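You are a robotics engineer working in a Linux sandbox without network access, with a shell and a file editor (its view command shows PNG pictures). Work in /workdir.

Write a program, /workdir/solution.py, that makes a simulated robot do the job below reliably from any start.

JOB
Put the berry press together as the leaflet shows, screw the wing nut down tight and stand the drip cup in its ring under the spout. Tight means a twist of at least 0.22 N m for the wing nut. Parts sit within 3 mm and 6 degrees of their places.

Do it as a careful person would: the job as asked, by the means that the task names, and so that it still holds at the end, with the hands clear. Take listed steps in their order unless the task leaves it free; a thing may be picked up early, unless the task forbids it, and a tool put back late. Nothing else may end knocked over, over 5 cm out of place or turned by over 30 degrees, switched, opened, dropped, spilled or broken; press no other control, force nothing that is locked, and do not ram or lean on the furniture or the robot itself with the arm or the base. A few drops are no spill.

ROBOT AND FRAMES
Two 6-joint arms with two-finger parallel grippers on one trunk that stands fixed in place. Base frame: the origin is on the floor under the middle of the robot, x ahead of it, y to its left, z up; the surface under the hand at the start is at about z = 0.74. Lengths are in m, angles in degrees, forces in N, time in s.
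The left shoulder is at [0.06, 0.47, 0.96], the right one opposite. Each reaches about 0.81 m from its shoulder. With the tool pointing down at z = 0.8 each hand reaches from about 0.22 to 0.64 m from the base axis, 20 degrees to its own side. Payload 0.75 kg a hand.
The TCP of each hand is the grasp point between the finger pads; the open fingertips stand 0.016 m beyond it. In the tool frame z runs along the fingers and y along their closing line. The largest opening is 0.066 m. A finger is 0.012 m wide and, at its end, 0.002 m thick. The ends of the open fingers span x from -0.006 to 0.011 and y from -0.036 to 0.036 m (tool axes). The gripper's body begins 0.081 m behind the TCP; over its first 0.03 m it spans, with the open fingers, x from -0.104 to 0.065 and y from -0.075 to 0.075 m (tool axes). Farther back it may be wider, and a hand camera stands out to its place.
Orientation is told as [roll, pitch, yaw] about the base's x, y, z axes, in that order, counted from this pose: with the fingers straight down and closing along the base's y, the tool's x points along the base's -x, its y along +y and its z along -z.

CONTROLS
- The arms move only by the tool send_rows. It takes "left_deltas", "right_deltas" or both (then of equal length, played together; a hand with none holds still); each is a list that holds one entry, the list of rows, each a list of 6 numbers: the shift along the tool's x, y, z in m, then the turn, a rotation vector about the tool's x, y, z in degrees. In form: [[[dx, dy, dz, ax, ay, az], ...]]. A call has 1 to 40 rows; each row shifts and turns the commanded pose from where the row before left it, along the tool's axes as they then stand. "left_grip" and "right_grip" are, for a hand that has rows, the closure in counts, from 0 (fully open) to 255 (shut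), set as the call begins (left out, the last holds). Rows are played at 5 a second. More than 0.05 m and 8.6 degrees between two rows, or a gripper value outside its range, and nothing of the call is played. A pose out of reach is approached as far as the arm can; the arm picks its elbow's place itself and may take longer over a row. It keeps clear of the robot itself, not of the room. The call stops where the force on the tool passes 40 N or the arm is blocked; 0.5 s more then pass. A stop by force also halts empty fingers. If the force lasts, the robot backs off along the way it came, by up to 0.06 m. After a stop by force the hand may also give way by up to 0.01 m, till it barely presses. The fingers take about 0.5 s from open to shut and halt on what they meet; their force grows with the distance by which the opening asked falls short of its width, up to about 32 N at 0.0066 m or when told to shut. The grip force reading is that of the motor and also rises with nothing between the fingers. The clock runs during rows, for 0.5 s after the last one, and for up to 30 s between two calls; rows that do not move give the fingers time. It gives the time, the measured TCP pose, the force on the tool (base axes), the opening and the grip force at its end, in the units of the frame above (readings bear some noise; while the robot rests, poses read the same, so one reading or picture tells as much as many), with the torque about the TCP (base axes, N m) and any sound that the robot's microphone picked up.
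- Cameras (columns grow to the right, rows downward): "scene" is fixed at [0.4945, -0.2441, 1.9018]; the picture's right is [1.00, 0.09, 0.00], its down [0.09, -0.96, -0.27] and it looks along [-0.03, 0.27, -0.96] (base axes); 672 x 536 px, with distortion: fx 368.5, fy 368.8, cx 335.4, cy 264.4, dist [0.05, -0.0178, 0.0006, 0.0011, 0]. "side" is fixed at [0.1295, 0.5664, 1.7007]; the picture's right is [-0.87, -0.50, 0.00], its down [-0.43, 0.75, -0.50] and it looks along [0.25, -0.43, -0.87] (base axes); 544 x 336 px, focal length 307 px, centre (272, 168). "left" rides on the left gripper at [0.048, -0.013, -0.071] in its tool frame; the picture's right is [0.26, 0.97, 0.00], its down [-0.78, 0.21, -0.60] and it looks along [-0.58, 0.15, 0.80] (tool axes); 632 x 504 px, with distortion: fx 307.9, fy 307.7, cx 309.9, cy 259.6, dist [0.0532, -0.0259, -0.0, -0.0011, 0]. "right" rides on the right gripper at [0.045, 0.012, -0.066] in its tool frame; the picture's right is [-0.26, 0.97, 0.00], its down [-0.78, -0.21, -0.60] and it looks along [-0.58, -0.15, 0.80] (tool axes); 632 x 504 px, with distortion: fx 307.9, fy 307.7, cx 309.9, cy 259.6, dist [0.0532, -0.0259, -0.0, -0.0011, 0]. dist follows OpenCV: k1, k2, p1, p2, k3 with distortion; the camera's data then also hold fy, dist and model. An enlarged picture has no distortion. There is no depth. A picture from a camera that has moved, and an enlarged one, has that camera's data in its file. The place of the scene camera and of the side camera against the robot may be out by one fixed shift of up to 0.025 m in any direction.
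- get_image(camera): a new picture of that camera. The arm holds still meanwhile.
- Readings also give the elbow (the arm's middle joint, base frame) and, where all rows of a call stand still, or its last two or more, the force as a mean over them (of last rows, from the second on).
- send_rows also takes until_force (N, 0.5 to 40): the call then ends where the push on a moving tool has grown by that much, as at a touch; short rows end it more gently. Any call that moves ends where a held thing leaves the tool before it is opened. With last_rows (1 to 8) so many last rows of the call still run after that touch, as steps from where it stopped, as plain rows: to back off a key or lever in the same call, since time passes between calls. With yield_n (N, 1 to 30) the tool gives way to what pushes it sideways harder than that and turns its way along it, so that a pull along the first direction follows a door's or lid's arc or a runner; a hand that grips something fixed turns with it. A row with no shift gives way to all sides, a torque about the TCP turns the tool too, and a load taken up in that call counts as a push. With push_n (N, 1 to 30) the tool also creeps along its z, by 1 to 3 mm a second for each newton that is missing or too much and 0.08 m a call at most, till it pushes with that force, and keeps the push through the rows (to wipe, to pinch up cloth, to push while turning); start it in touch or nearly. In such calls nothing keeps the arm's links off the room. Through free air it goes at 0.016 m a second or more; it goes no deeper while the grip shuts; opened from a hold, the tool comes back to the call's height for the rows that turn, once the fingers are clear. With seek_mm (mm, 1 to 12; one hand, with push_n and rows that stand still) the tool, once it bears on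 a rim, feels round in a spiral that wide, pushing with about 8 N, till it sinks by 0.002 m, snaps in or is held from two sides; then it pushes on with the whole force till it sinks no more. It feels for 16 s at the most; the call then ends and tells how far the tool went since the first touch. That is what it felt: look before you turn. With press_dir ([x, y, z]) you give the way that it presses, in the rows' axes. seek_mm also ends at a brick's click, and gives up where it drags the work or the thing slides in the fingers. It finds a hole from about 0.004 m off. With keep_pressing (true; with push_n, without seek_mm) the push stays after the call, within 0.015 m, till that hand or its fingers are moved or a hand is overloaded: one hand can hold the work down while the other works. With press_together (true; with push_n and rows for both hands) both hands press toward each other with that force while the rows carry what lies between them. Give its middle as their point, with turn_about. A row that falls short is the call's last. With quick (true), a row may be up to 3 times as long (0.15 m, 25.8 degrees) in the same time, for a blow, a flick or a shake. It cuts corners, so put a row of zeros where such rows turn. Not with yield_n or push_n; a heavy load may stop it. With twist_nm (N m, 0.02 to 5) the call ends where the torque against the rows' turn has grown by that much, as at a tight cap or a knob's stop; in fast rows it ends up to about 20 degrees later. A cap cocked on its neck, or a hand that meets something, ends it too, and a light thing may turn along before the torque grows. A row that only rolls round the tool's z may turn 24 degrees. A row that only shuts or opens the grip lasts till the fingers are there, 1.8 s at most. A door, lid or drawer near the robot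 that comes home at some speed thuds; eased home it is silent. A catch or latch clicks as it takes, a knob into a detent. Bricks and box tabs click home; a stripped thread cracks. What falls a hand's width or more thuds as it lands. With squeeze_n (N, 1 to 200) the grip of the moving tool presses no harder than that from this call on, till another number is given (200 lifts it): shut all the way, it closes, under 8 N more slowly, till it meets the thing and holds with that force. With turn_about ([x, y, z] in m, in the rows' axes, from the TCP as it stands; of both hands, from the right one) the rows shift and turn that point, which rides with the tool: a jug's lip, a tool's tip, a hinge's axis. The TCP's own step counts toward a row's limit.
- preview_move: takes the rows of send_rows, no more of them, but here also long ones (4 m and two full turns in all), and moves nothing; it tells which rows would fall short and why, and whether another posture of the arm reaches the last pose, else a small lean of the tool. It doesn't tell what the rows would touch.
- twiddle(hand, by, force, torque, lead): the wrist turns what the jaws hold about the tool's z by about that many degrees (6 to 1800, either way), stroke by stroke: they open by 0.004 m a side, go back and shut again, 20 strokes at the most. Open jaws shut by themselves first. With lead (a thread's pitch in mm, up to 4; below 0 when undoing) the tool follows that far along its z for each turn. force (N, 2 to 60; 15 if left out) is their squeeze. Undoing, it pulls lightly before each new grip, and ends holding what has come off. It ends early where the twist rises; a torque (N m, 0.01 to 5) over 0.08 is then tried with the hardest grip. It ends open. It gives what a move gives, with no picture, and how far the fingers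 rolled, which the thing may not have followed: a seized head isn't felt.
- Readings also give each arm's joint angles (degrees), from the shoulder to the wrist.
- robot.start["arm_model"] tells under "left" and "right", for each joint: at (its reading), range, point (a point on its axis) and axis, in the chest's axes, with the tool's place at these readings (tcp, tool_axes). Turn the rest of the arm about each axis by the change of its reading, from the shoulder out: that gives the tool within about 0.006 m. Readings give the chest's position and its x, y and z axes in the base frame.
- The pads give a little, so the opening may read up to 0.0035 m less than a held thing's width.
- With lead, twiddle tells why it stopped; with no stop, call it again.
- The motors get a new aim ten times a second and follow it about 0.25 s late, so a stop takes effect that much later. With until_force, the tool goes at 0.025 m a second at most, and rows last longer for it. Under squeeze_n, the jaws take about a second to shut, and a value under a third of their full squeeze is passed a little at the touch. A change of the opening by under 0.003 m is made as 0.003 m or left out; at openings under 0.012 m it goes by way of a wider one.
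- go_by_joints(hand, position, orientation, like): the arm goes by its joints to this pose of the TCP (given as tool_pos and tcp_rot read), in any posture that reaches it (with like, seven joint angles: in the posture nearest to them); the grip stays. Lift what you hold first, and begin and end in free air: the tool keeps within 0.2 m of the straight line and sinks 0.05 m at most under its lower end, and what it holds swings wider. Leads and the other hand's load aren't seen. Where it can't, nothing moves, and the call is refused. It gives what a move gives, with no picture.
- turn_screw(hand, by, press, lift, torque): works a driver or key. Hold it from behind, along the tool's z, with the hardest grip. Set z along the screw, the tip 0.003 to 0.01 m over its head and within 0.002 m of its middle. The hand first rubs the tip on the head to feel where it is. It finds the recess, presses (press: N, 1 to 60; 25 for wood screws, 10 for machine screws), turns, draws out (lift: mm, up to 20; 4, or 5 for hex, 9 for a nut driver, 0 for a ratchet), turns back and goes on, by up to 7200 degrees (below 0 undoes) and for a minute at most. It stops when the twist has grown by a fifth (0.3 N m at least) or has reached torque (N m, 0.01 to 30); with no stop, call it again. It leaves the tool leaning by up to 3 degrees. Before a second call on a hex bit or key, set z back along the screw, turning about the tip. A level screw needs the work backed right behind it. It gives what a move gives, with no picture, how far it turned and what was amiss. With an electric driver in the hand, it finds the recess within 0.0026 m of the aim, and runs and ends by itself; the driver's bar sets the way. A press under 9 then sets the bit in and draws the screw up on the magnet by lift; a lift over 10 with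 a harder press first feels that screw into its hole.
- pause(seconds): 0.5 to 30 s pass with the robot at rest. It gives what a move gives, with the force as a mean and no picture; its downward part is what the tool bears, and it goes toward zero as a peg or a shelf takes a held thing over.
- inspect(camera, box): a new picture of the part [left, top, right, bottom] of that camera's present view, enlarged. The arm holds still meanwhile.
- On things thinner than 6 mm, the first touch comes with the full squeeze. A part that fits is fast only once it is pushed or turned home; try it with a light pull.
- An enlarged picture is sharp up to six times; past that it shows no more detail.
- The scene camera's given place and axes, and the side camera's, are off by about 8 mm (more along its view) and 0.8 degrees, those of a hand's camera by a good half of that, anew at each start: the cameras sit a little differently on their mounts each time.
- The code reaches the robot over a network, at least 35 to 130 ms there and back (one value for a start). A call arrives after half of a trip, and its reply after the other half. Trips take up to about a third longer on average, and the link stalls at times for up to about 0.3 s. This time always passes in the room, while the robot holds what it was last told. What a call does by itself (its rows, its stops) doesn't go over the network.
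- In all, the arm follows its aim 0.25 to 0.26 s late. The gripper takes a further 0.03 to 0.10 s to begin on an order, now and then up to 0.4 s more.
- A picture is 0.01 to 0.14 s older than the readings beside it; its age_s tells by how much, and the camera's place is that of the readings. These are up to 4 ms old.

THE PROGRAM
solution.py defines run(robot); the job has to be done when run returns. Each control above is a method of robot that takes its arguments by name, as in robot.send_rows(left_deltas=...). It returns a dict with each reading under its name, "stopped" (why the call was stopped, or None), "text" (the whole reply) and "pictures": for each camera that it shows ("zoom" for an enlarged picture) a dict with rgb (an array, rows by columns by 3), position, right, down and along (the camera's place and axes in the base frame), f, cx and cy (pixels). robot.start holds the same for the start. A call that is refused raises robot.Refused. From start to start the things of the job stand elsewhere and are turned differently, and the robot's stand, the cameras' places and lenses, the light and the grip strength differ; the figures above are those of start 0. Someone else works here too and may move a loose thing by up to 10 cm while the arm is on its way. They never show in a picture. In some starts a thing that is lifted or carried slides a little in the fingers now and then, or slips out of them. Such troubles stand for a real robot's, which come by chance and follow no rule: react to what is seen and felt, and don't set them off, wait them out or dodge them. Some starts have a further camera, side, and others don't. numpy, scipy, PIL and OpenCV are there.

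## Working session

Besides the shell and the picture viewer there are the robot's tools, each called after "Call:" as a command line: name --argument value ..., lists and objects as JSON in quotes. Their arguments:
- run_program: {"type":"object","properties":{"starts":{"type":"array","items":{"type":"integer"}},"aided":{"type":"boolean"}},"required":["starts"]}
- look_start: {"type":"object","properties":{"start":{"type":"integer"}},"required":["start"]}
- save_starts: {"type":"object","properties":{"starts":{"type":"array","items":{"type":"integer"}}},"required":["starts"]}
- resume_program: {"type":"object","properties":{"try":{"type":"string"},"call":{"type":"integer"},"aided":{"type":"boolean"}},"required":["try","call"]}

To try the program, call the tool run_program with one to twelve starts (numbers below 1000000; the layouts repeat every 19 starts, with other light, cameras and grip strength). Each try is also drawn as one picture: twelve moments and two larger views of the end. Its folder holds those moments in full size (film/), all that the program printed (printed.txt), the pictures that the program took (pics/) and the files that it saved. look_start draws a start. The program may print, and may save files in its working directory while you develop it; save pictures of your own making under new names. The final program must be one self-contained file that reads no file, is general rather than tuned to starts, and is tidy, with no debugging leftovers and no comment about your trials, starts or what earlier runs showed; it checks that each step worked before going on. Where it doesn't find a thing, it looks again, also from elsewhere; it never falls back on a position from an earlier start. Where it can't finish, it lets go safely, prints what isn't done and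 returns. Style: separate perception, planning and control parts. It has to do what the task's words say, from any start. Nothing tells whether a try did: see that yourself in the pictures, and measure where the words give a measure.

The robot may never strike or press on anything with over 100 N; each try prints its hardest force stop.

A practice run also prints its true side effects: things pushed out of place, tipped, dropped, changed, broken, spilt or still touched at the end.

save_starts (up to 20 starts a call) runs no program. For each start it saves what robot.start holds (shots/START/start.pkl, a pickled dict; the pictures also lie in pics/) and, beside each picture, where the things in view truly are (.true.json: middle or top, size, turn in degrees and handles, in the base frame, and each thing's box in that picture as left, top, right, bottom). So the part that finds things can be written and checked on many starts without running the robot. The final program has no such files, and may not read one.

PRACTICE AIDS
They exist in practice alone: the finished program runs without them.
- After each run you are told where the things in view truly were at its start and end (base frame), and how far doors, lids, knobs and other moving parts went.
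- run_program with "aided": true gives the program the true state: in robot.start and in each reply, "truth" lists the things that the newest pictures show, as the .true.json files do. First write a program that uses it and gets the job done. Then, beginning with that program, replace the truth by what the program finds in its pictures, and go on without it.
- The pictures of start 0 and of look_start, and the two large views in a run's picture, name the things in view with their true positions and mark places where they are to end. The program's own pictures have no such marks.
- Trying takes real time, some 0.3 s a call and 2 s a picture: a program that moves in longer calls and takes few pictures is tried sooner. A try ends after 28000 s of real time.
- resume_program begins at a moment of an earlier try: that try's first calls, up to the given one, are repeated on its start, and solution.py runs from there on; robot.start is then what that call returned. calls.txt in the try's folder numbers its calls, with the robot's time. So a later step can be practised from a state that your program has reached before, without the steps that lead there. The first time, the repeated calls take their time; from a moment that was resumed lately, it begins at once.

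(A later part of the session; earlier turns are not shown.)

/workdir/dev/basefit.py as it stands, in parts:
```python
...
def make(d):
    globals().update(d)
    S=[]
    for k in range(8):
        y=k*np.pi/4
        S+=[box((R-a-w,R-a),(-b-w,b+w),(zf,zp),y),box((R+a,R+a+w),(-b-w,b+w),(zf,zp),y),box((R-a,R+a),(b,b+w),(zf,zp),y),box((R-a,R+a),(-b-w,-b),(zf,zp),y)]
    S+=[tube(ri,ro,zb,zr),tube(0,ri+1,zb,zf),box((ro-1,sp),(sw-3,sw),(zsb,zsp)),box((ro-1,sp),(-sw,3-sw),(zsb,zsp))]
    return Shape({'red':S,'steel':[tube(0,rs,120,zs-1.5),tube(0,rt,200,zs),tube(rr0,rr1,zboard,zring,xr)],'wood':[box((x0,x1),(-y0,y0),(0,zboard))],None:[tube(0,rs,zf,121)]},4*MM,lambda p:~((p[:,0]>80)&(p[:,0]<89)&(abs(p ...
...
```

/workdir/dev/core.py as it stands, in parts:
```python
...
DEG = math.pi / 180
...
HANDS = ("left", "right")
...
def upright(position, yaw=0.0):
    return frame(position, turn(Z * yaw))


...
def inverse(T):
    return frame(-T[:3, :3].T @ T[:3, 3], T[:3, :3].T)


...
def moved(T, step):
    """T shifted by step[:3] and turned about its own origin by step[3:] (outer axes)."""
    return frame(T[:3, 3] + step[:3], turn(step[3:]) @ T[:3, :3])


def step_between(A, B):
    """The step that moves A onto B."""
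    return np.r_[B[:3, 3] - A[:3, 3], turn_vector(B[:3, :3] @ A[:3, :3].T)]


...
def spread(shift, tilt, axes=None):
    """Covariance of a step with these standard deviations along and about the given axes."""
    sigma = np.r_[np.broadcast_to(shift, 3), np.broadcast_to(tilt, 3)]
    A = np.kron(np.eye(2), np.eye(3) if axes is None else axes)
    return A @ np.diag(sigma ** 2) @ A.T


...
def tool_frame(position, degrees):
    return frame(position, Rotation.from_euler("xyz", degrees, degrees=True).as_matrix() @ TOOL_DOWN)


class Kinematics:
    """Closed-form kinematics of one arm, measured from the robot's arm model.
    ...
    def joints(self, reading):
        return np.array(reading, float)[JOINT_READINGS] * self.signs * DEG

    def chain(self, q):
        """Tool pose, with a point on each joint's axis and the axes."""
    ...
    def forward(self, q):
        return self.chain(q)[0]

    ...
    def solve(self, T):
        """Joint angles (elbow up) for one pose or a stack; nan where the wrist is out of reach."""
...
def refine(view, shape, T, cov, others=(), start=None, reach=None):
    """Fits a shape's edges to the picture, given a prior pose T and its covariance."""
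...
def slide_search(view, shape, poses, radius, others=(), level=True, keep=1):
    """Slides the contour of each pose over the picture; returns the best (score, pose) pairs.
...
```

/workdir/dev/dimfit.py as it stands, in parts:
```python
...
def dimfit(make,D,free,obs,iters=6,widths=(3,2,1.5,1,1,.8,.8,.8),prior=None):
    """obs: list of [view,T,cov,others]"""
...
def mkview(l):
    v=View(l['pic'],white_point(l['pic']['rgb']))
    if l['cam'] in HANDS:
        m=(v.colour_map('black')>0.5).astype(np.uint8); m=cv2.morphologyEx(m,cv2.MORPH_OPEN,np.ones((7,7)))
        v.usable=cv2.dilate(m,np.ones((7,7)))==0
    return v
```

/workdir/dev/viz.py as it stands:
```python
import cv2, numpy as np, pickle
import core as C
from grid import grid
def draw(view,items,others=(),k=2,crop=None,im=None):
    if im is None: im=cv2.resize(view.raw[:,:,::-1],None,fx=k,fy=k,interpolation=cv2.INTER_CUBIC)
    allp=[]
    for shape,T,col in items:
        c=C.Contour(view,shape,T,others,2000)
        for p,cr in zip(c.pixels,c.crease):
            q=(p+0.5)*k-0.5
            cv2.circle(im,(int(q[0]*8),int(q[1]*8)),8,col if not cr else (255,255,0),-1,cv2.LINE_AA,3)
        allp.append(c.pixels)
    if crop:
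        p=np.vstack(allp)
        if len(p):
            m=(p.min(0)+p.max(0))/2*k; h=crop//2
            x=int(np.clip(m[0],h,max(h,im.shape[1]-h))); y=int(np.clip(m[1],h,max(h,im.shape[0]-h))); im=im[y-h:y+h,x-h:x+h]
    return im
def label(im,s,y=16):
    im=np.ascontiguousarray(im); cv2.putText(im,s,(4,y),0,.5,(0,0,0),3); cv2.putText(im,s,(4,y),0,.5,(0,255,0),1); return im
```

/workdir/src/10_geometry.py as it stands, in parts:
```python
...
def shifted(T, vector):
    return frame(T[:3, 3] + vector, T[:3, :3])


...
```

View /workdir/dev/a.png

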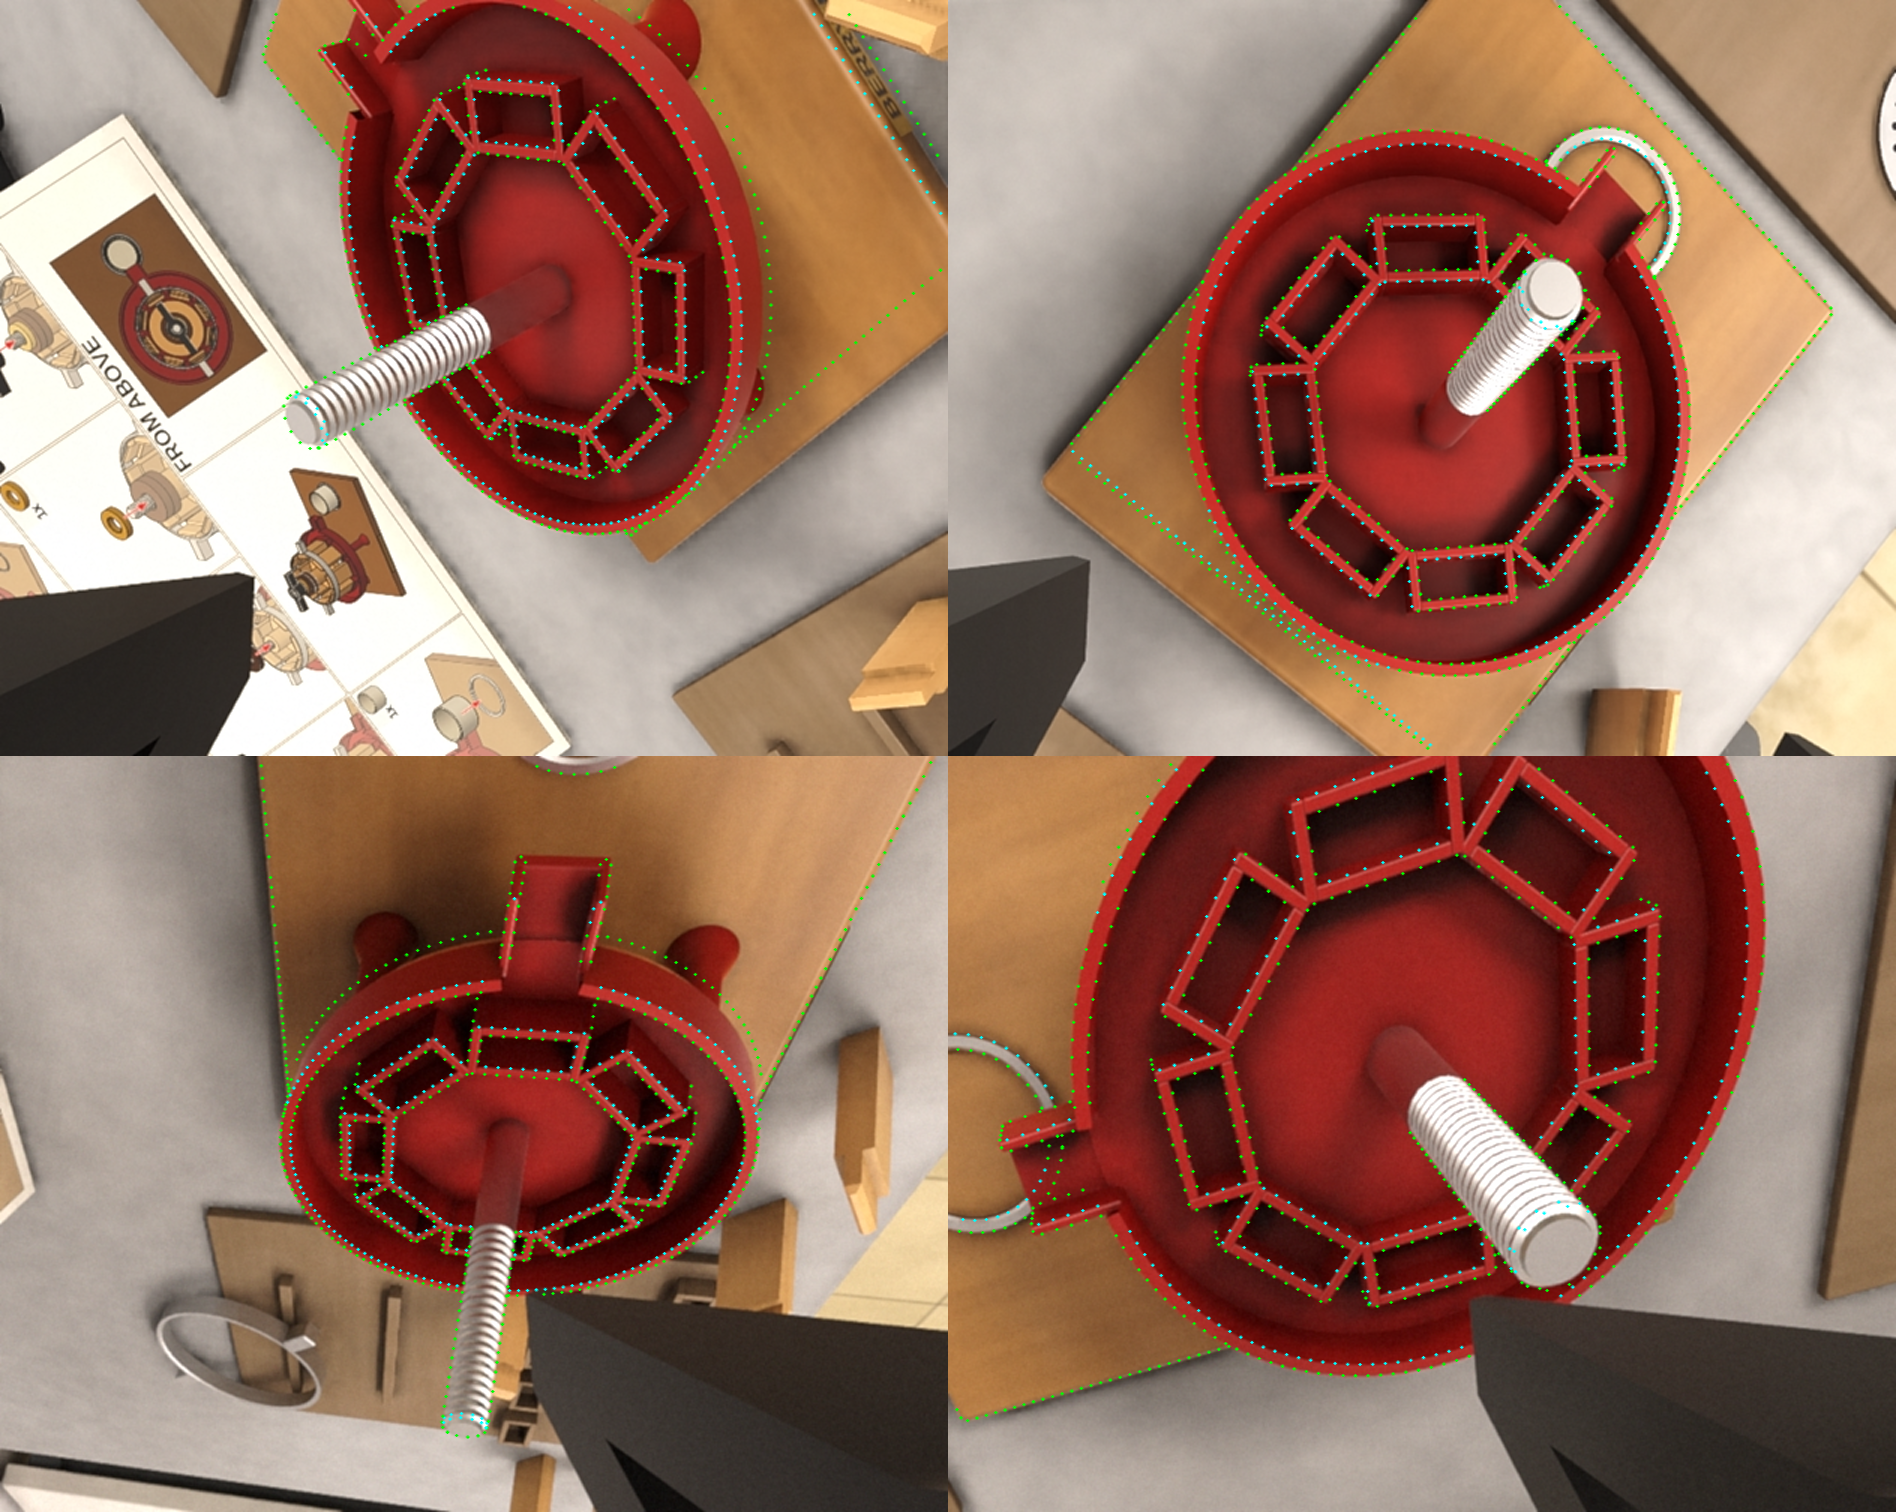

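```bash
cd /workdir; cat > dev/armfit0.py <<'E'
import sys; sys.path.insert(0,'dev')
from basefit import *
D=pickle.load(open('dev/baseD.pkl','rb')); D['x0']=-95; D['y0']=101; D['zb']=75; sh=make(D)
out={}
for run,B in (('006_start18',[0.437,0.02]),('006_start7',[.381,-.025]),('006_start3',[.387,.07])):
    L=pickle.load(open(f'runs/{run}/log.pkl','rb')); T0=upright([*B,0.74],-np.pi/2); out[run]=[]
    for l in L:
        if l['tag']=='base':
            v=mkview(l)
            s,T=slide_search(v,sh,[T0],0.04,level=False)[0]
            f=refine(v,sh,T0,spread(0.02,0.06),start=T,reach=12)
            f=refine(v,sh,T0,spread(0.02,0.06),start=f.T,reach=6)
            out[run].append(dict(cam=l['cam'],T=f.T,cov=f.cov,q=f.quality,C=v.T,r=l['r'],cmd=l['cmd']))
    print(run,np.round(sorted(o['q'] for o in out[run]),2))
    print(np.median([np.sqrt(np.diag(o['cov'])) for o in out[run]],0)*[1e3,1e3,1e3,57,57,57])
pickle.dump(out,open('dev/armobs.pkl','wb'))
E
time python3 dev/armfit0.py
cat > dev/armfit.py <<'E'
import sys; sys.path.insert(0,'dev')
from core import *
import pickle
np.set_printoptions(precision=2,suppress=True,linewidth=170)
out=pickle.load(open('dev/armobs.pkl','rb'))
def grav(k,q):
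    T,P,A=k.chain(q)
    ms=[(0.8,(P[1]+P[2])/2),(0.55,(P[2]+P[3])/2),(0.7,P[3]+T[:3,2]*0.08)]
    tau=np.zeros(6)
    for j in range(6):
        for i,(m,c) in enumerate(ms):
            if j<=(1,3,5)[i]: tau[j]+=A[j]@np.cross(c-P[j],[0,0,-9.81*m])
    return tau
for run,obs in out.items():
    s=pickle.load(open(f"shots/{run.split('start')[1]}/start.pkl",'rb'))
    kin={h:Kinematics(s['arm_model'][h],s['chest position']) for h in HANDS}
    O=[o for o in obs if o['cam'] in HANDS and o['q']>0.6]
    for o in O:
        h=o['cam']; k=kin[h]; o['j']=k.joints(o['r'][h+'_joint angles']); o['tool']=tool_frame(o['r'][h+'_tool_pos'],o['r'][h+'_tcp_rot'])
        o['g']=grav(k,o['j']); o['lag']=k.solve(o['cmd'][h])-o['j']; o['rel']=inverse(o['C'])@o['T']; o['E']=inverse(o['tool'])@o['C']
    for model in ('off','off+grav','off+grav+back'):
        def res(x,full=False):
            B=upright([x[0],x[1],0.74+x[2]],x[3]); R=[]
            for o in O:
                h=o['cam']; p=x[5:29] if h=='left' else x[29:]; k=kin[h]
                dq=p[:6].copy()
                if 'grav' in model: dq+=p[12:18]*o['g']
                if 'back' in model: dq+=p[18:24]*np.tanh(o['lag']/(0.1*DEG))
                tool=k.forward(o['j']+dq)@inverse(k.forward(o['j']))@o['tool']
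                C=tool@moved(o['E'],p[6:12]); rel=o['rel'].copy(); rel[:3,3]*=1+x[4]
                Ct=B@inverse(rel)
                st=step_between(tool,Ct@inverse(C)@tool); R.append(st/[1e-3,1e-3,1e-3,DEG,DEG,DEG])
            R=np.array(R)
            if full: return R
            pr=np.r_[[3*DEG]*6,[.003]*3,[.4*DEG]*3,[2*DEG]*6,[1*DEG]*6]
            return np.r_[(R*[1,1,1,4,4,4]).ravel(),x[5:29]/pr,x[29:]/pr]
        x=np.zeros(53); x[:2]=O[0]['T'][:2,3]; x[3]=-np.pi/2
        x=least_squares(res,x,loss='soft_l1',max_nfev=15).x; R=res(x,True)
        print(run,model,len(O),'base',x[:3]*1000,x[3]/DEG,'scale',x[4],'rms',R.std(0))
        for p in (x[5:29],x[29:]): print('   off',p[:6]/DEG,'E',p[6:9]*1000,p[9:12]/DEG,'g',p[12:18]/DEG,'b',p[18:]/DEG)
E
python3 dev/armfit.py
```

```text
006_start18 [0.61 0.67 0.68 0.68 0.69 0.69 0.69 0.69 0.69 0.7  0.7  0.71 0.71 0.71
 0.71 0.71 0.72 0.72 0.72 0.72 0.72 0.72 0.73 0.73 0.73 0.73 0.73 0.74
 0.74 0.74 0.74 0.74 0.76 0.76 0.76 0.77 0.77 0.77 0.77 0.78 0.78 0.78
 0.79 0.79 0.79 0.79 0.79 0.79 0.8  0.81 0.81 0.82 0.83 0.83 0.84 0.84
 0.86 0.87 0.88 0.88 0.88]
[0.39805262 0.37536541 0.59230999 0.18061666 0.2056452  0.1746075 ]
006_start7 [0.58 0.6  0.62 0.64 0.64 0.65 0.68 0.72 0.73 0.73 0.74 0.74 0.74 0.74
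 0.75 0.75 0.75 0.76 0.77 0.77 0.77 0.77 0.78 0.79 0.79 0.8  0.8  0.8
 0.8  0.8  0.8  0.8  0.81 0.81 0.81 0.81 0.81 0.81 0.81 0.81 0.81 0.82
 0.82 0.83 0.83 0.83 0.84 0.85 0.85 0.86 0.86 0.86 0.86 0.87 0.87 0.88
 0.88 0.88 0.88 0.89 0.89]
[0.38551016 0.31871304 0.52606565 0.16455413 0.20526292 0.1592987 ]
006_start3 [0.47 0.5  0.52 0.59 0.64 0.66 0.68 0.7  0.7  0.71 0.71 0.71 0.72 0.73
 0.73 0.74 0.74 0.74 0.75 0.75 0.75 0.76 0.76 0.76 0.76 0.77 0.77 0.77
 0.77 0.77 0.78 0.78 0.78 0.79 0.79 0.79 0.79 0.8  0.81 0.81 0.81 0.81
 0.81 0.81 0.81 0.81 0.82 0.82 0.82 0.82 0.82 0.83 0.83 0.83 0.84 0.85
 0.85 0.87 0.87 0.88 0.88]
[0.37989773 0.32665835 0.52450283 0.17862521 0.20405655 0.15943695]
006_start18 off 60 base [441.57  22.06  -2.04] -89.98831127458953 scale 0.013796070314566509 rms [1.75 1.15 1.43 0.28 0.43 0.18]
   off [-0.24  0.09 -0.23  1.02 -0.99 -0.18] E [1.56 1.23 1.28] [ 0.28 -0.2  -0.03] g [ 0.  0. -0.  0.  0. -0.] b [-0. -0. -0. -0.  0. -0.]
   off [ 0.89  0.4  -0.47 -1.94 -1.18  2.57] E [ 2.29  1.24 -5.34] [-0.15 -0.04 -0.03] g [0. 0. 0. 0. 0. 0.] b [0. 0. 0. 0. 0. 0.]
006_start18 off+grav 60 base [441.35  22.34  -1.77] -89.97207908116502 scale 0.01444350556318399 rms [1.71 1.14 1.43 0.26 0.41 0.18]
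   off [-0.25 -0.06 -0.03  1.02 -0.97 -0.2 ] E [1.68 1.18 0.71] [ 0.28 -0.22 -0.03] g [-0.    0.02 -0.04 -0.17 -0.27 -0.  ] b [-0. -0.  0. -0. -0. -0.]
   off [ 0.93  0.28 -1.32 -1.94 -1.17  2.64] E [ 2.41  1.16 -5.96] [-0.17 -0.05 -0.08] g [ 0.    0.03  0.29 -0.4  -0.22  0.  ] b [0. 0. 0. 0. 0. 0.]
006_start18 off+grav+back 60 base [441.44  22.58  -1.98] -89.95346409524038 scale 0.015208640077723226 rms [1.72 1.14 1.37 0.26 0.42 0.18]
   off [-0.22 -0.13  0.04  1.02 -0.97 -0.22] E [1.74 1.19 0.65] [ 0.28 -0.22 -0.03] g [-0.    0.03 -0.05 -0.21 -0.26 -0.  ] b [-0.03 -0.02 -0.    0.02 -0.02 -0.03]
   off [ 0.93  0.26 -2.94 -1.93 -1.1   2.51] E [ 2.53  1.31 -6.09] [-0.18 -0.04  0.03] g [-0.    0.04  0.81 -0.42 -0.45  0.  ] b [ 0.01  0.01  0.1  -0.02  0.08 -0.01]
006_start7 off 58 base [385.28 -28.75   4.33] -90.06349243510806 scale 0.002890456958900415 rms [1.64 0.85 1.91 0.31 0.4  0.22]
   off [ 1.13 -0.32 -0.12 -3.46  0.55 -0.59] E [-3.83  2.52  1.11] [-0.13  0.36 -0.03] g [-0.  0. -0. -0. -0. -0.] b [ 0. -0.  0.  0. -0. -0.]
   off [-0.28 -0.36 -0.33  1.9   0.11 -1.74] E [-0.81 -1.17  0.84] [ 0.25  0.12 -0.02] g [0. 0. 0. 0. 0. 0.] b [0. 0. 0. 0. 0. 0.]
006_start7 off+grav 58 base [385.06 -29.03   5.68] -90.08881709714416 scale 0.004001990649691768 rms [1.67 0.78 1.85 0.36 0.39 0.22]
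   off [ 1.13 -0.38  0.3  -3.59  0.72 -0.84] E [-3.56  2.67 -0.65] [-0.24  0.31  0.32] g [-0.    0.02 -0.15 -1.45 -1.24  0.  ] b [-0. -0.  0. -0.  0.  0.]
   off [-0.31 -0.62 -0.03  1.98  0.21 -1.97] E [-0.83 -0.99 -0.31] [0.26 0.15 0.21] g [-0.    0.04 -0.1  -0.35 -0.55  0.  ] b [0. 0. 0. 0. 0. 0.]
006_start7 off+grav+back 58 base [384.43 -28.9    5.31] -90.05024935225099 scale 0.0032002571761480404 rms [1.62 0.85 1.8  0.33 0.37 0.22]
   off [ 0.99 -0.49  0.17 -3.35  0.57 -0.65] E [-3.9   2.33 -0.45] [-0.12  0.34 -0.12] g [ 0.    0.04 -0.06 -0.69 -0.78  0.  ] b [ 0.05 -0.    0.03 -0.03 -0.01  0.06]
   off [-0.22 -0.63 -0.04  1.93  0.17 -1.56] E [-0.75 -1.22  0.13] [ 0.24  0.12 -0.13] g [-0.    0.03 -0.07 -0.31 -0.36 -0.  ] b [-0.03 -0.03 -0.1  -0.03 -0.06  0.02]
006_start3 off 56 base [379.67  70.6    4.  ] -90.292656870768 scale 0.010880728524112744 rms [1.48 1.05 1.81 0.27 0.34 0.22]
   off [-0.43 -0.48  0.    0.72  1.95  0.19] E [-1.01 -0.94 -1.17] [0.14 0.22 0.05] g [-0. -0. -0. -0.  0. -0.] b [ 0.  0. -0. -0. -0.  0.]
   off [-1.08 -1.02 -0.04  3.47  2.15  0.18] E [-2.37 -2.46 -2.24] [0.26 0.35 0.08] g [0. 0. 0. 0. 0. 0.] b [0. 0. 0. 0. 0. 0.]
006_start3 off+grav 56 base [379.95  71.31   3.78] -90.29039264677722 scale 0.01102139625292529 rms [1.52 1.06 1.89 0.26 0.38 0.23]
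   off [-0.35 -0.68 -0.15  0.72  1.92  0.29] E [-0.98 -0.83 -1.56] [0.14 0.22 0.02] g [-0.    0.04  0.1  -0.18 -0.53  0.  ] b [-0.  0.  0.  0.  0.  0.]
   off [-1.04 -0.53  0.61  3.57  1.96  0.1 ] E [-2.73 -2.88 -1.58] [0.03 0.46 0.02] g [ 0.   -0.1  -0.22 -0.07  0.11  0.  ] b [0. 0. 0. 0. 0. 0.]
006_start3 off+grav+back 56 base [379.82  70.92   2.06] -90.32245117650288 scale 0.011611889478305595 rms [1.46 1.04 1.71 0.27 0.34 0.17]
   off [-0.4  -0.71 -0.19  0.72  1.82  0.3 ] E [-1.   -0.82 -0.64] [0.14 0.22 0.01] g [ 0.    0.04  0.15 -0.08 -0.46  0.  ] b [-0.05 -0.   -0.   -0.03  0.02  0.05]
   off [-0.93 -0.85  0.09  3.1   1.95  0.46] E [-2.47 -2.47 -1.44] [ 0.01  0.12 -0.04] g [ 0.   -0.04  0.03  0.55 -0.91  0.  ] b [-0.01 -0.08 -0.03 -0.04 -0.04 -0.06]
real	0m32.823s
user	0m56.458s
sys	0m0.747s
```

```bash
cd /workdir; cat > dev/armfit2.py <<'E'
import sys; sys.path.insert(0,'dev')
from basefit import *
np.set_printoptions(precision=2,suppress=True,linewidth=170)
D=pickle.load(open('dev/baseD.pkl','rb')); D['x0']=-94; D['y0']=101; D['zb']=76
for k in D: D[k]*=1.01
D['zp']=90;D['zr']-=.9;D['zs']-=.9;D['zring']-=.9;D['zboard']-=.9
out=pickle.load(open('dev/armobs.pkl','rb'))
def grav(k,q):
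    T,P,A=k.chain(q)
    ms=[(0.8,(P[1]+P[2])/2),(0.55,(P[2]+P[3])/2),(0.7,P[3]+T[:3,2]*0.08)]
    tau=np.zeros(6)
    for j in range(6):
        for i,(m,c) in enumerate(ms):
            if j<=(1,3,5)[i]: tau[j]+=A[j]@np.cross(c-P[j],[0,0,-9.81*m])
    return tau
runs={}
for run,obs in out.items():
    s=pickle.load(open(f"shots/{run.split('start')[1]}/start.pkl",'rb'))
    kin={h:Kinematics(s['arm_model'][h],s['chest position']) for h in HANDS}
    L=[l for l in pickle.load(open(f'runs/{run}/log.pkl','rb')) if l['tag']=='base']
    O=[]
    for o,l in zip(obs,L):
        if o['cam'] not in HANDS: continue
        h=o['cam']; k=kin[h]; o['j']=k.joints(o['r'][h+'_joint angles']); o['tool']=tool_frame(o['r'][h+'_tool_pos'],o['r'][h+'_tcp_rot'])
        o['g']=grav(k,o['j']); o['lag']=k.solve(o['cmd'][h])-o['j']; o['E']=inverse(o['tool'])@o['C']; o['v']=mkview(l); o['k']=k; o['F']=inverse(k.forward(o['j']))@o['tool']; O.append(o)
    runs[run]=O
def calib(O,model):
    def pred(x,o):
        B=upright([x[0],x[1],0.74+x[2]],x[3]); p=x[5:29] if o['cam']=='left' else x[29:]
        dq=p[:6].copy()
        if 'grav' in model: dq+=p[12:18]*o['g']
        if 'back' in model: dq+=p[18:24]*np.tanh(o['lag']/(0.1*DEG))
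        C=o['k'].forward(o['j']+dq)@o['F']@moved(o['E'],p[6:12]); rel=inverse(C)@B; rel[:3,3]/=1+x[4]
        return o['C']@rel
    Wh=[np.linalg.inv(np.linalg.cholesky(o['cov']+spread(.0003,.05*DEG))) for o in O]
    pr=np.r_[[3*DEG]*6,[.003]*3,[.4*DEG]*3,[2*DEG]*6,[1*DEG]*6]
    def res(x): return np.r_[np.ravel([w@step_between(pred(x,o),o['T']) for w,o in zip(Wh,O)]),x[5:29]/pr,x[29:]/pr]
    x=np.zeros(53); x[:2]=O[0]['T'][:2,3]; x[3]=-np.pi/2
    x=least_squares(res,x,loss='soft_l1',max_nfev=12).x
    R=np.array([step_between(shifted(pred(x,o),pred(x,o)[:3,2]*.09),shifted(o['T'],o['T'][:3,2]*.09)) for o in O])/[1e-3,1e-3,1e-3,DEG,DEG,DEG]
    print(model,len(O),'base',x[:3]*1000,round(x[3]/DEG,2),'scale %.4f'%x[4],'rms',R.std(0),'mad',1.48*np.median(abs(R),0))
    for p in (x[5:29],x[29:]): print('   off',p[:6]/DEG,'E',p[6:9]*1000,p[9:12]/DEG,'g',p[12:18]/DEG,'b',p[18:]/DEG)
    return [pred(x,o) for o in O]
for it in range(2):
    sh=make(D); obs=[]
    for run,O in runs.items():
        P=calib(O,'off')
        for o,T in zip(O,P):
            f=refine(o['v'],sh,T,spread(.003,DEG),reach=4); o['T'],o['cov'],o['q']=f.T,f.cov,f.quality
        obs+=[[o['v'],o['T'],spread(.01,3*DEG),()] for o in O[::3]]
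    D=dimfit(make,D,[k for k in D if k not in('R','zp','zf')],obs,iters=3,widths=(1.5,1,.8))
sh=make(D)
for run,O in runs.items():
    for o in O:
        f=refine(o['v'],sh,o['T'],spread(.003,DEG),reach=4); o['T'],o['cov'],o['q']=f.T,f.cov,f.quality
    for m in ('off','off+grav+back'): calib(O,m)
pickle.dump(D,open('dev/baseD2.pkl','wb'))
E
export OMP_NUM_THREADS=1; time python3 dev/armfit2.py
```

```text
off 60 base [441.01  20.51  -0.91] -89.74 scale 0.0124 rms [0.47 0.58 0.82 0.28 0.45 0.18] mad [0.47 0.46 0.79 0.25 0.3  0.18]
   off [-0.44  0.01 -0.45  1.11 -0.81 -0.26] E [0.92 0.51 2.82] [ 0.27 -0.18 -0.26] g [ 0.  0. -0.  0.  0.  0.] b [ 0.  0.  0.  0. -0.  0.]
   off [ 0.76  0.11 -0.35 -1.84 -1.05  1.1 ] E [ 1.51  2.94 -4.79] [-0.02 -0.06  1.08] g [0. 0. 0. 0. 0. 0.] b [0. 0. 0. 0. 0. 0.]
off 60 base [385.81 -29.46  -0.07] -89.98 scale 0.0135 rms [1.08 1.37 1.45 0.38 0.51 0.25] mad [1.24 0.73 1.5  0.24 0.4  0.18]
   off [ 1.32 -0.3  -0.03 -3.66  0.52 -0.27] E [-3.12  2.69  0.46] [-0.07  0.44 -0.26] g [ 0.  0. -0.  0. -0. -0.] b [ 0. -0. -0. -0.  0.  0.]
   off [-0.31 -0.11 -0.32  1.7  -0.02 -0.88] E [-0.73 -1.9  -0.23] [ 0.28  0.19 -0.85] g [0. 0. 0. 0. 0. 0.] b [0. 0. 0. 0. 0. 0.]
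off 60 base [383.56  70.24  -1.44] -90.06 scale 0.0223 rms [0.68 1.15 1.18 0.47 0.46 0.23] mad [0.56 0.76 0.79 0.27 0.37 0.21]
   off [-0.14 -0.23 -0.1   0.73  1.74  0.15] E [-0.26 -1.   -1.31] [0.14 0.21 0.12] g [-0. -0. -0.  0.  0. -0.] b [ 0.  0.  0. -0.  0.  0.]
   off [-1.13 -0.44 -0.43  2.97  2.17  0.01] E [-0.01 -2.65 -3.47] [0.1  0.   0.02] g [0. 0. 0. 0. 0. 0.] b [0. 0. 0. 0. 0. 0.]
0.77 a=6.66(0.01) b=15.55(0.01) w=3.98(0.01) ro=88.83(0.01) ri=84.85(0.01) zr=93.63(0.02) zb=79.40(0.05) rs=8.75(0.01) zs=205.53(0.05) xr=132.02(0.03) rr0=26.96(0.02) rr1=31.99(0.02) zring=23.71(0.06) zboard=19.07(0.05) x0=-95.24(0.06) x1=178.01(0.04) y0=103.36(0.02) sp=110.31(0.04) sw=13.88(0.02) zsp=87.19(0.05) zsb=72.37(0.09) rt=8.27(0.03)
off 60 base [441.23  20.49  -0.91] -89.84 scale 0.0109 rms [0.62 0.86 0.86 0.26 0.34 0.18] mad [0.48 0.63 0.8  0.2  0.3  0.2 ]
   off [-0.46  0.03 -0.45  1.11 -0.82 -0.22] E [2.05 1.15 0.7 ] [ 0.32 -0.24 -0.21] g [-0.  0.  0.  0. -0.  0.] b [-0.  0.  0.  0.  0.  0.]
   off [ 0.97  0.15 -0.19 -2.23 -1.23  1.34] E [ 2.96  3.66 -7.31] [-0.1  -0.11  1.31] g [0. 0. 0. 0. 0. 0.] b [0. 0. 0. 0. 0. 0.]
off 60 base [389.16 -27.59   1.17] -89.69 scale 0.0072 rms [0.61 0.66 1.05 0.2  0.5  0.14] mad [0.56 0.66 1.51 0.17 0.57 0.17]
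   off [ 1.8  -0.36 -0.05 -3.87  0.58 -0.19] E [-2.76  1.95  0.07] [-0.15  0.46 -0.17] g [-0.  0. -0.  0.  0.  0.] b [-0. -0.  0. -0. -0. -0.]
   off [-0.24 -0.21 -0.46  1.66 -0.12 -1.02] E [ 0.09 -1.85  0.3 ] [ 0.31  0.2  -0.98] g [0. 0. 0. 0. 0. 0.] b [0. 0. 0. 0. 0. 0.]
off 60 base [385.21  71.04  -0.52] -89.87 scale 0.0075 rms [0.72 0.61 0.6  0.36 0.45 0.25] mad [0.69 0.6  1.13 0.23 0.44 0.24]
   off [ 0.03 -0.11 -0.13  0.73  1.63  0.17] E [-0.47 -0.38 -0.77] [0.2  0.17 0.03] g [ 0.  0.  0. -0.  0.  0.] b [ 0. -0. -0. -0. -0. -0.]
   off [-1.06 -0.38 -0.47  2.79  1.95 -0.02] E [ 0.42 -2.77 -1.9 ] [ 0.18 -0.12  0.04] g [0. 0. 0. 0. 0. 0.] b [0. 0. 0. 0. 0. 0.]
0.77 a=6.65(0.01) b=15.55(0.01) w=4.00(0.01) ro=88.79(0.01) ri=84.85(0.01) zr=93.63(0.02) zb=80.40(0.05) rs=8.77(0.01) zs=205.10(0.05) xr=131.99(0.03) rr0=26.95(0.02) rr1=31.98(0.02) zring=23.83(0.06) zboard=19.11(0.05) x0=-95.32(0.07) x1=177.99(0.04) y0=103.49(0.02) sp=110.28(0.04) sw=13.90(0.02) zsp=87.22(0.05) zsb=72.56(0.09) rt=8.43(0.03)
off 60 base [440.8   20.29  -3.16] -89.93 scale 0.0084 rms [0.54 0.79 1.54 0.23 0.24 0.11] mad [0.44 0.56 1.85 0.21 0.22 0.1 ]
   off [-0.51  0.2  -0.41  1.12 -0.88 -0.27] E [1.91 0.95 1.51] [ 0.35 -0.21 -0.26] g [-0.  0.  0. -0.  0. -0.] b [-0.  0. -0. -0.  0.  0.]
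   off [ 0.89  0.25 -0.21 -2.04 -1.21  1.27] E [ 3.27  3.29 -8.4 ] [-0.08 -0.03  1.24] g [0. 0. 0. 0. 0. 0.] b [0. 0. 0. 0. 0. 0.]
off+grav+back 60 base [438.32  21.26   3.92] -89.87 scale 0.0002 rms [2.18 2.62 3.86 0.59 0.62 0.62] mad [1.71 1.39 2.78 0.52 0.68 0.61]
   off [-0.19  0.03 -0.09  0.53 -0.31 -0.07] E [ 0.51 -0.07  0.91] [ 0.07 -0.09 -0.07] g [-0.   -0.02 -0.24  0.03 -0.02  0.  ] b [ 0.04  0.02 -0.02  0.01 -0.    0.04]
   off [ 0.11 -0.01 -0.1  -0.5  -0.2   0.28] E [ 1.48 -0.97 -4.1 ] [0.01 0.01 0.28] g [ 0.   -0.02 -0.28  0.05 -0.03 -0.  ] b [-0.11 -0.12  0.02  0.12 -0.01  0.04]
off 60 base [389.18 -28.62   1.38] -89.89 scale 0.0038 rms [0.53 0.83 1.18 0.21 0.31 0.12] mad [0.51 0.47 1.31 0.22 0.33 0.13]
   off [ 1.55 -0.33 -0.07 -3.55  0.44 -0.23] E [-3.07  1.97  0.54] [-0.1   0.49 -0.22] g [-0.  0.  0. -0. -0. -0.] b [-0.  0. -0. -0. -0.  0.]
   off [-0.35 -0.14 -0.41  1.65 -0.08 -0.98] E [ 0.49 -1.74  0.13] [ 0.3   0.14 -0.95] g [0. 0. 0. 0. 0. 0.] b [0. 0. 0. 0. 0. 0.]
off+grav+back 60 base [389.26 -29.65  -2.21] -90.53 scale 0.0016 rms [2.72 2.05 3.08 0.77 0.7  0.35] mad [1.81 1.76 1.64 0.94 0.92 0.37]
   off [ 0.28 -0.09  0.02 -1.71  0.16 -0.4 ] E [-1.57  4.36  3.77] [ 0.11  0.13 -0.41] g [-0.   -0.01  0.02 -0.15  0.04 -0.  ] b [-0.16  0.04  0.14 -0.47  0.02  0.23]
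   off [-0.01  0.   -0.07  0.96 -0.13 -0.45] E [ 0.6  -0.8   2.19] [ 0.11 -0.03 -0.45] g [-0.    0.02 -0.1  -0.11  0.09  0.  ] b [ 0.03 -0.03 -0.02  0.23 -0.02  0.13]
off 60 base [386.33  70.44  -4.84] -89.82 scale 0.0065 rms [0.89 1.11 1.07 0.46 0.38 0.37] mad [0.63 0.72 0.82 0.31 0.37 0.42]
   off [0.06 0.03 0.36 0.75 0.98 0.05] E [-0.92 -0.34  1.14] [0.25 0.2  0.05] g [ 0. -0. -0. -0. -0.  0.] b [ 0. -0. -0.  0. -0. -0.]
   off [-1.11 -0.2   0.23  2.74  1.28 -0.05] E [ 0.87 -4.83 -2.57] [-0.09 -0.23 -0.05] g [0. 0. 0. 0. 0. 0.] b [0. 0. 0. 0. 0. 0.]
off+grav+back 60 base [389.22  68.23  -6.37] -89.72 scale 0.0015 rms [2.85 2.44 5.11 0.74 0.96 0.63] mad [2.58 1.97 2.16 0.94 1.14 0.63]
   off [0.33 0.06 0.08 0.6  0.27 0.11] E [-0.59 -1.9   3.61] [0.04 0.05 0.11] g [ 0.    0.01  0.19 -0.06 -0.01 -0.  ] b [ 0.1  -0.01 -0.01 -0.03 -0.    0.  ]
   off [-0.08 -0.02  0.1   0.71  0.25  0.23] E [-0.79 -3.51 -1.21] [-0.02 -0.11  0.24] g [ 0.    0.01  0.31 -0.03  0.05 -0.  ] b [ 0.22  0.14 -0.05 -0.11  0.14  0.1 ]
real	1m47.531s
user	1m45.251s
sys	0m2.176s
```

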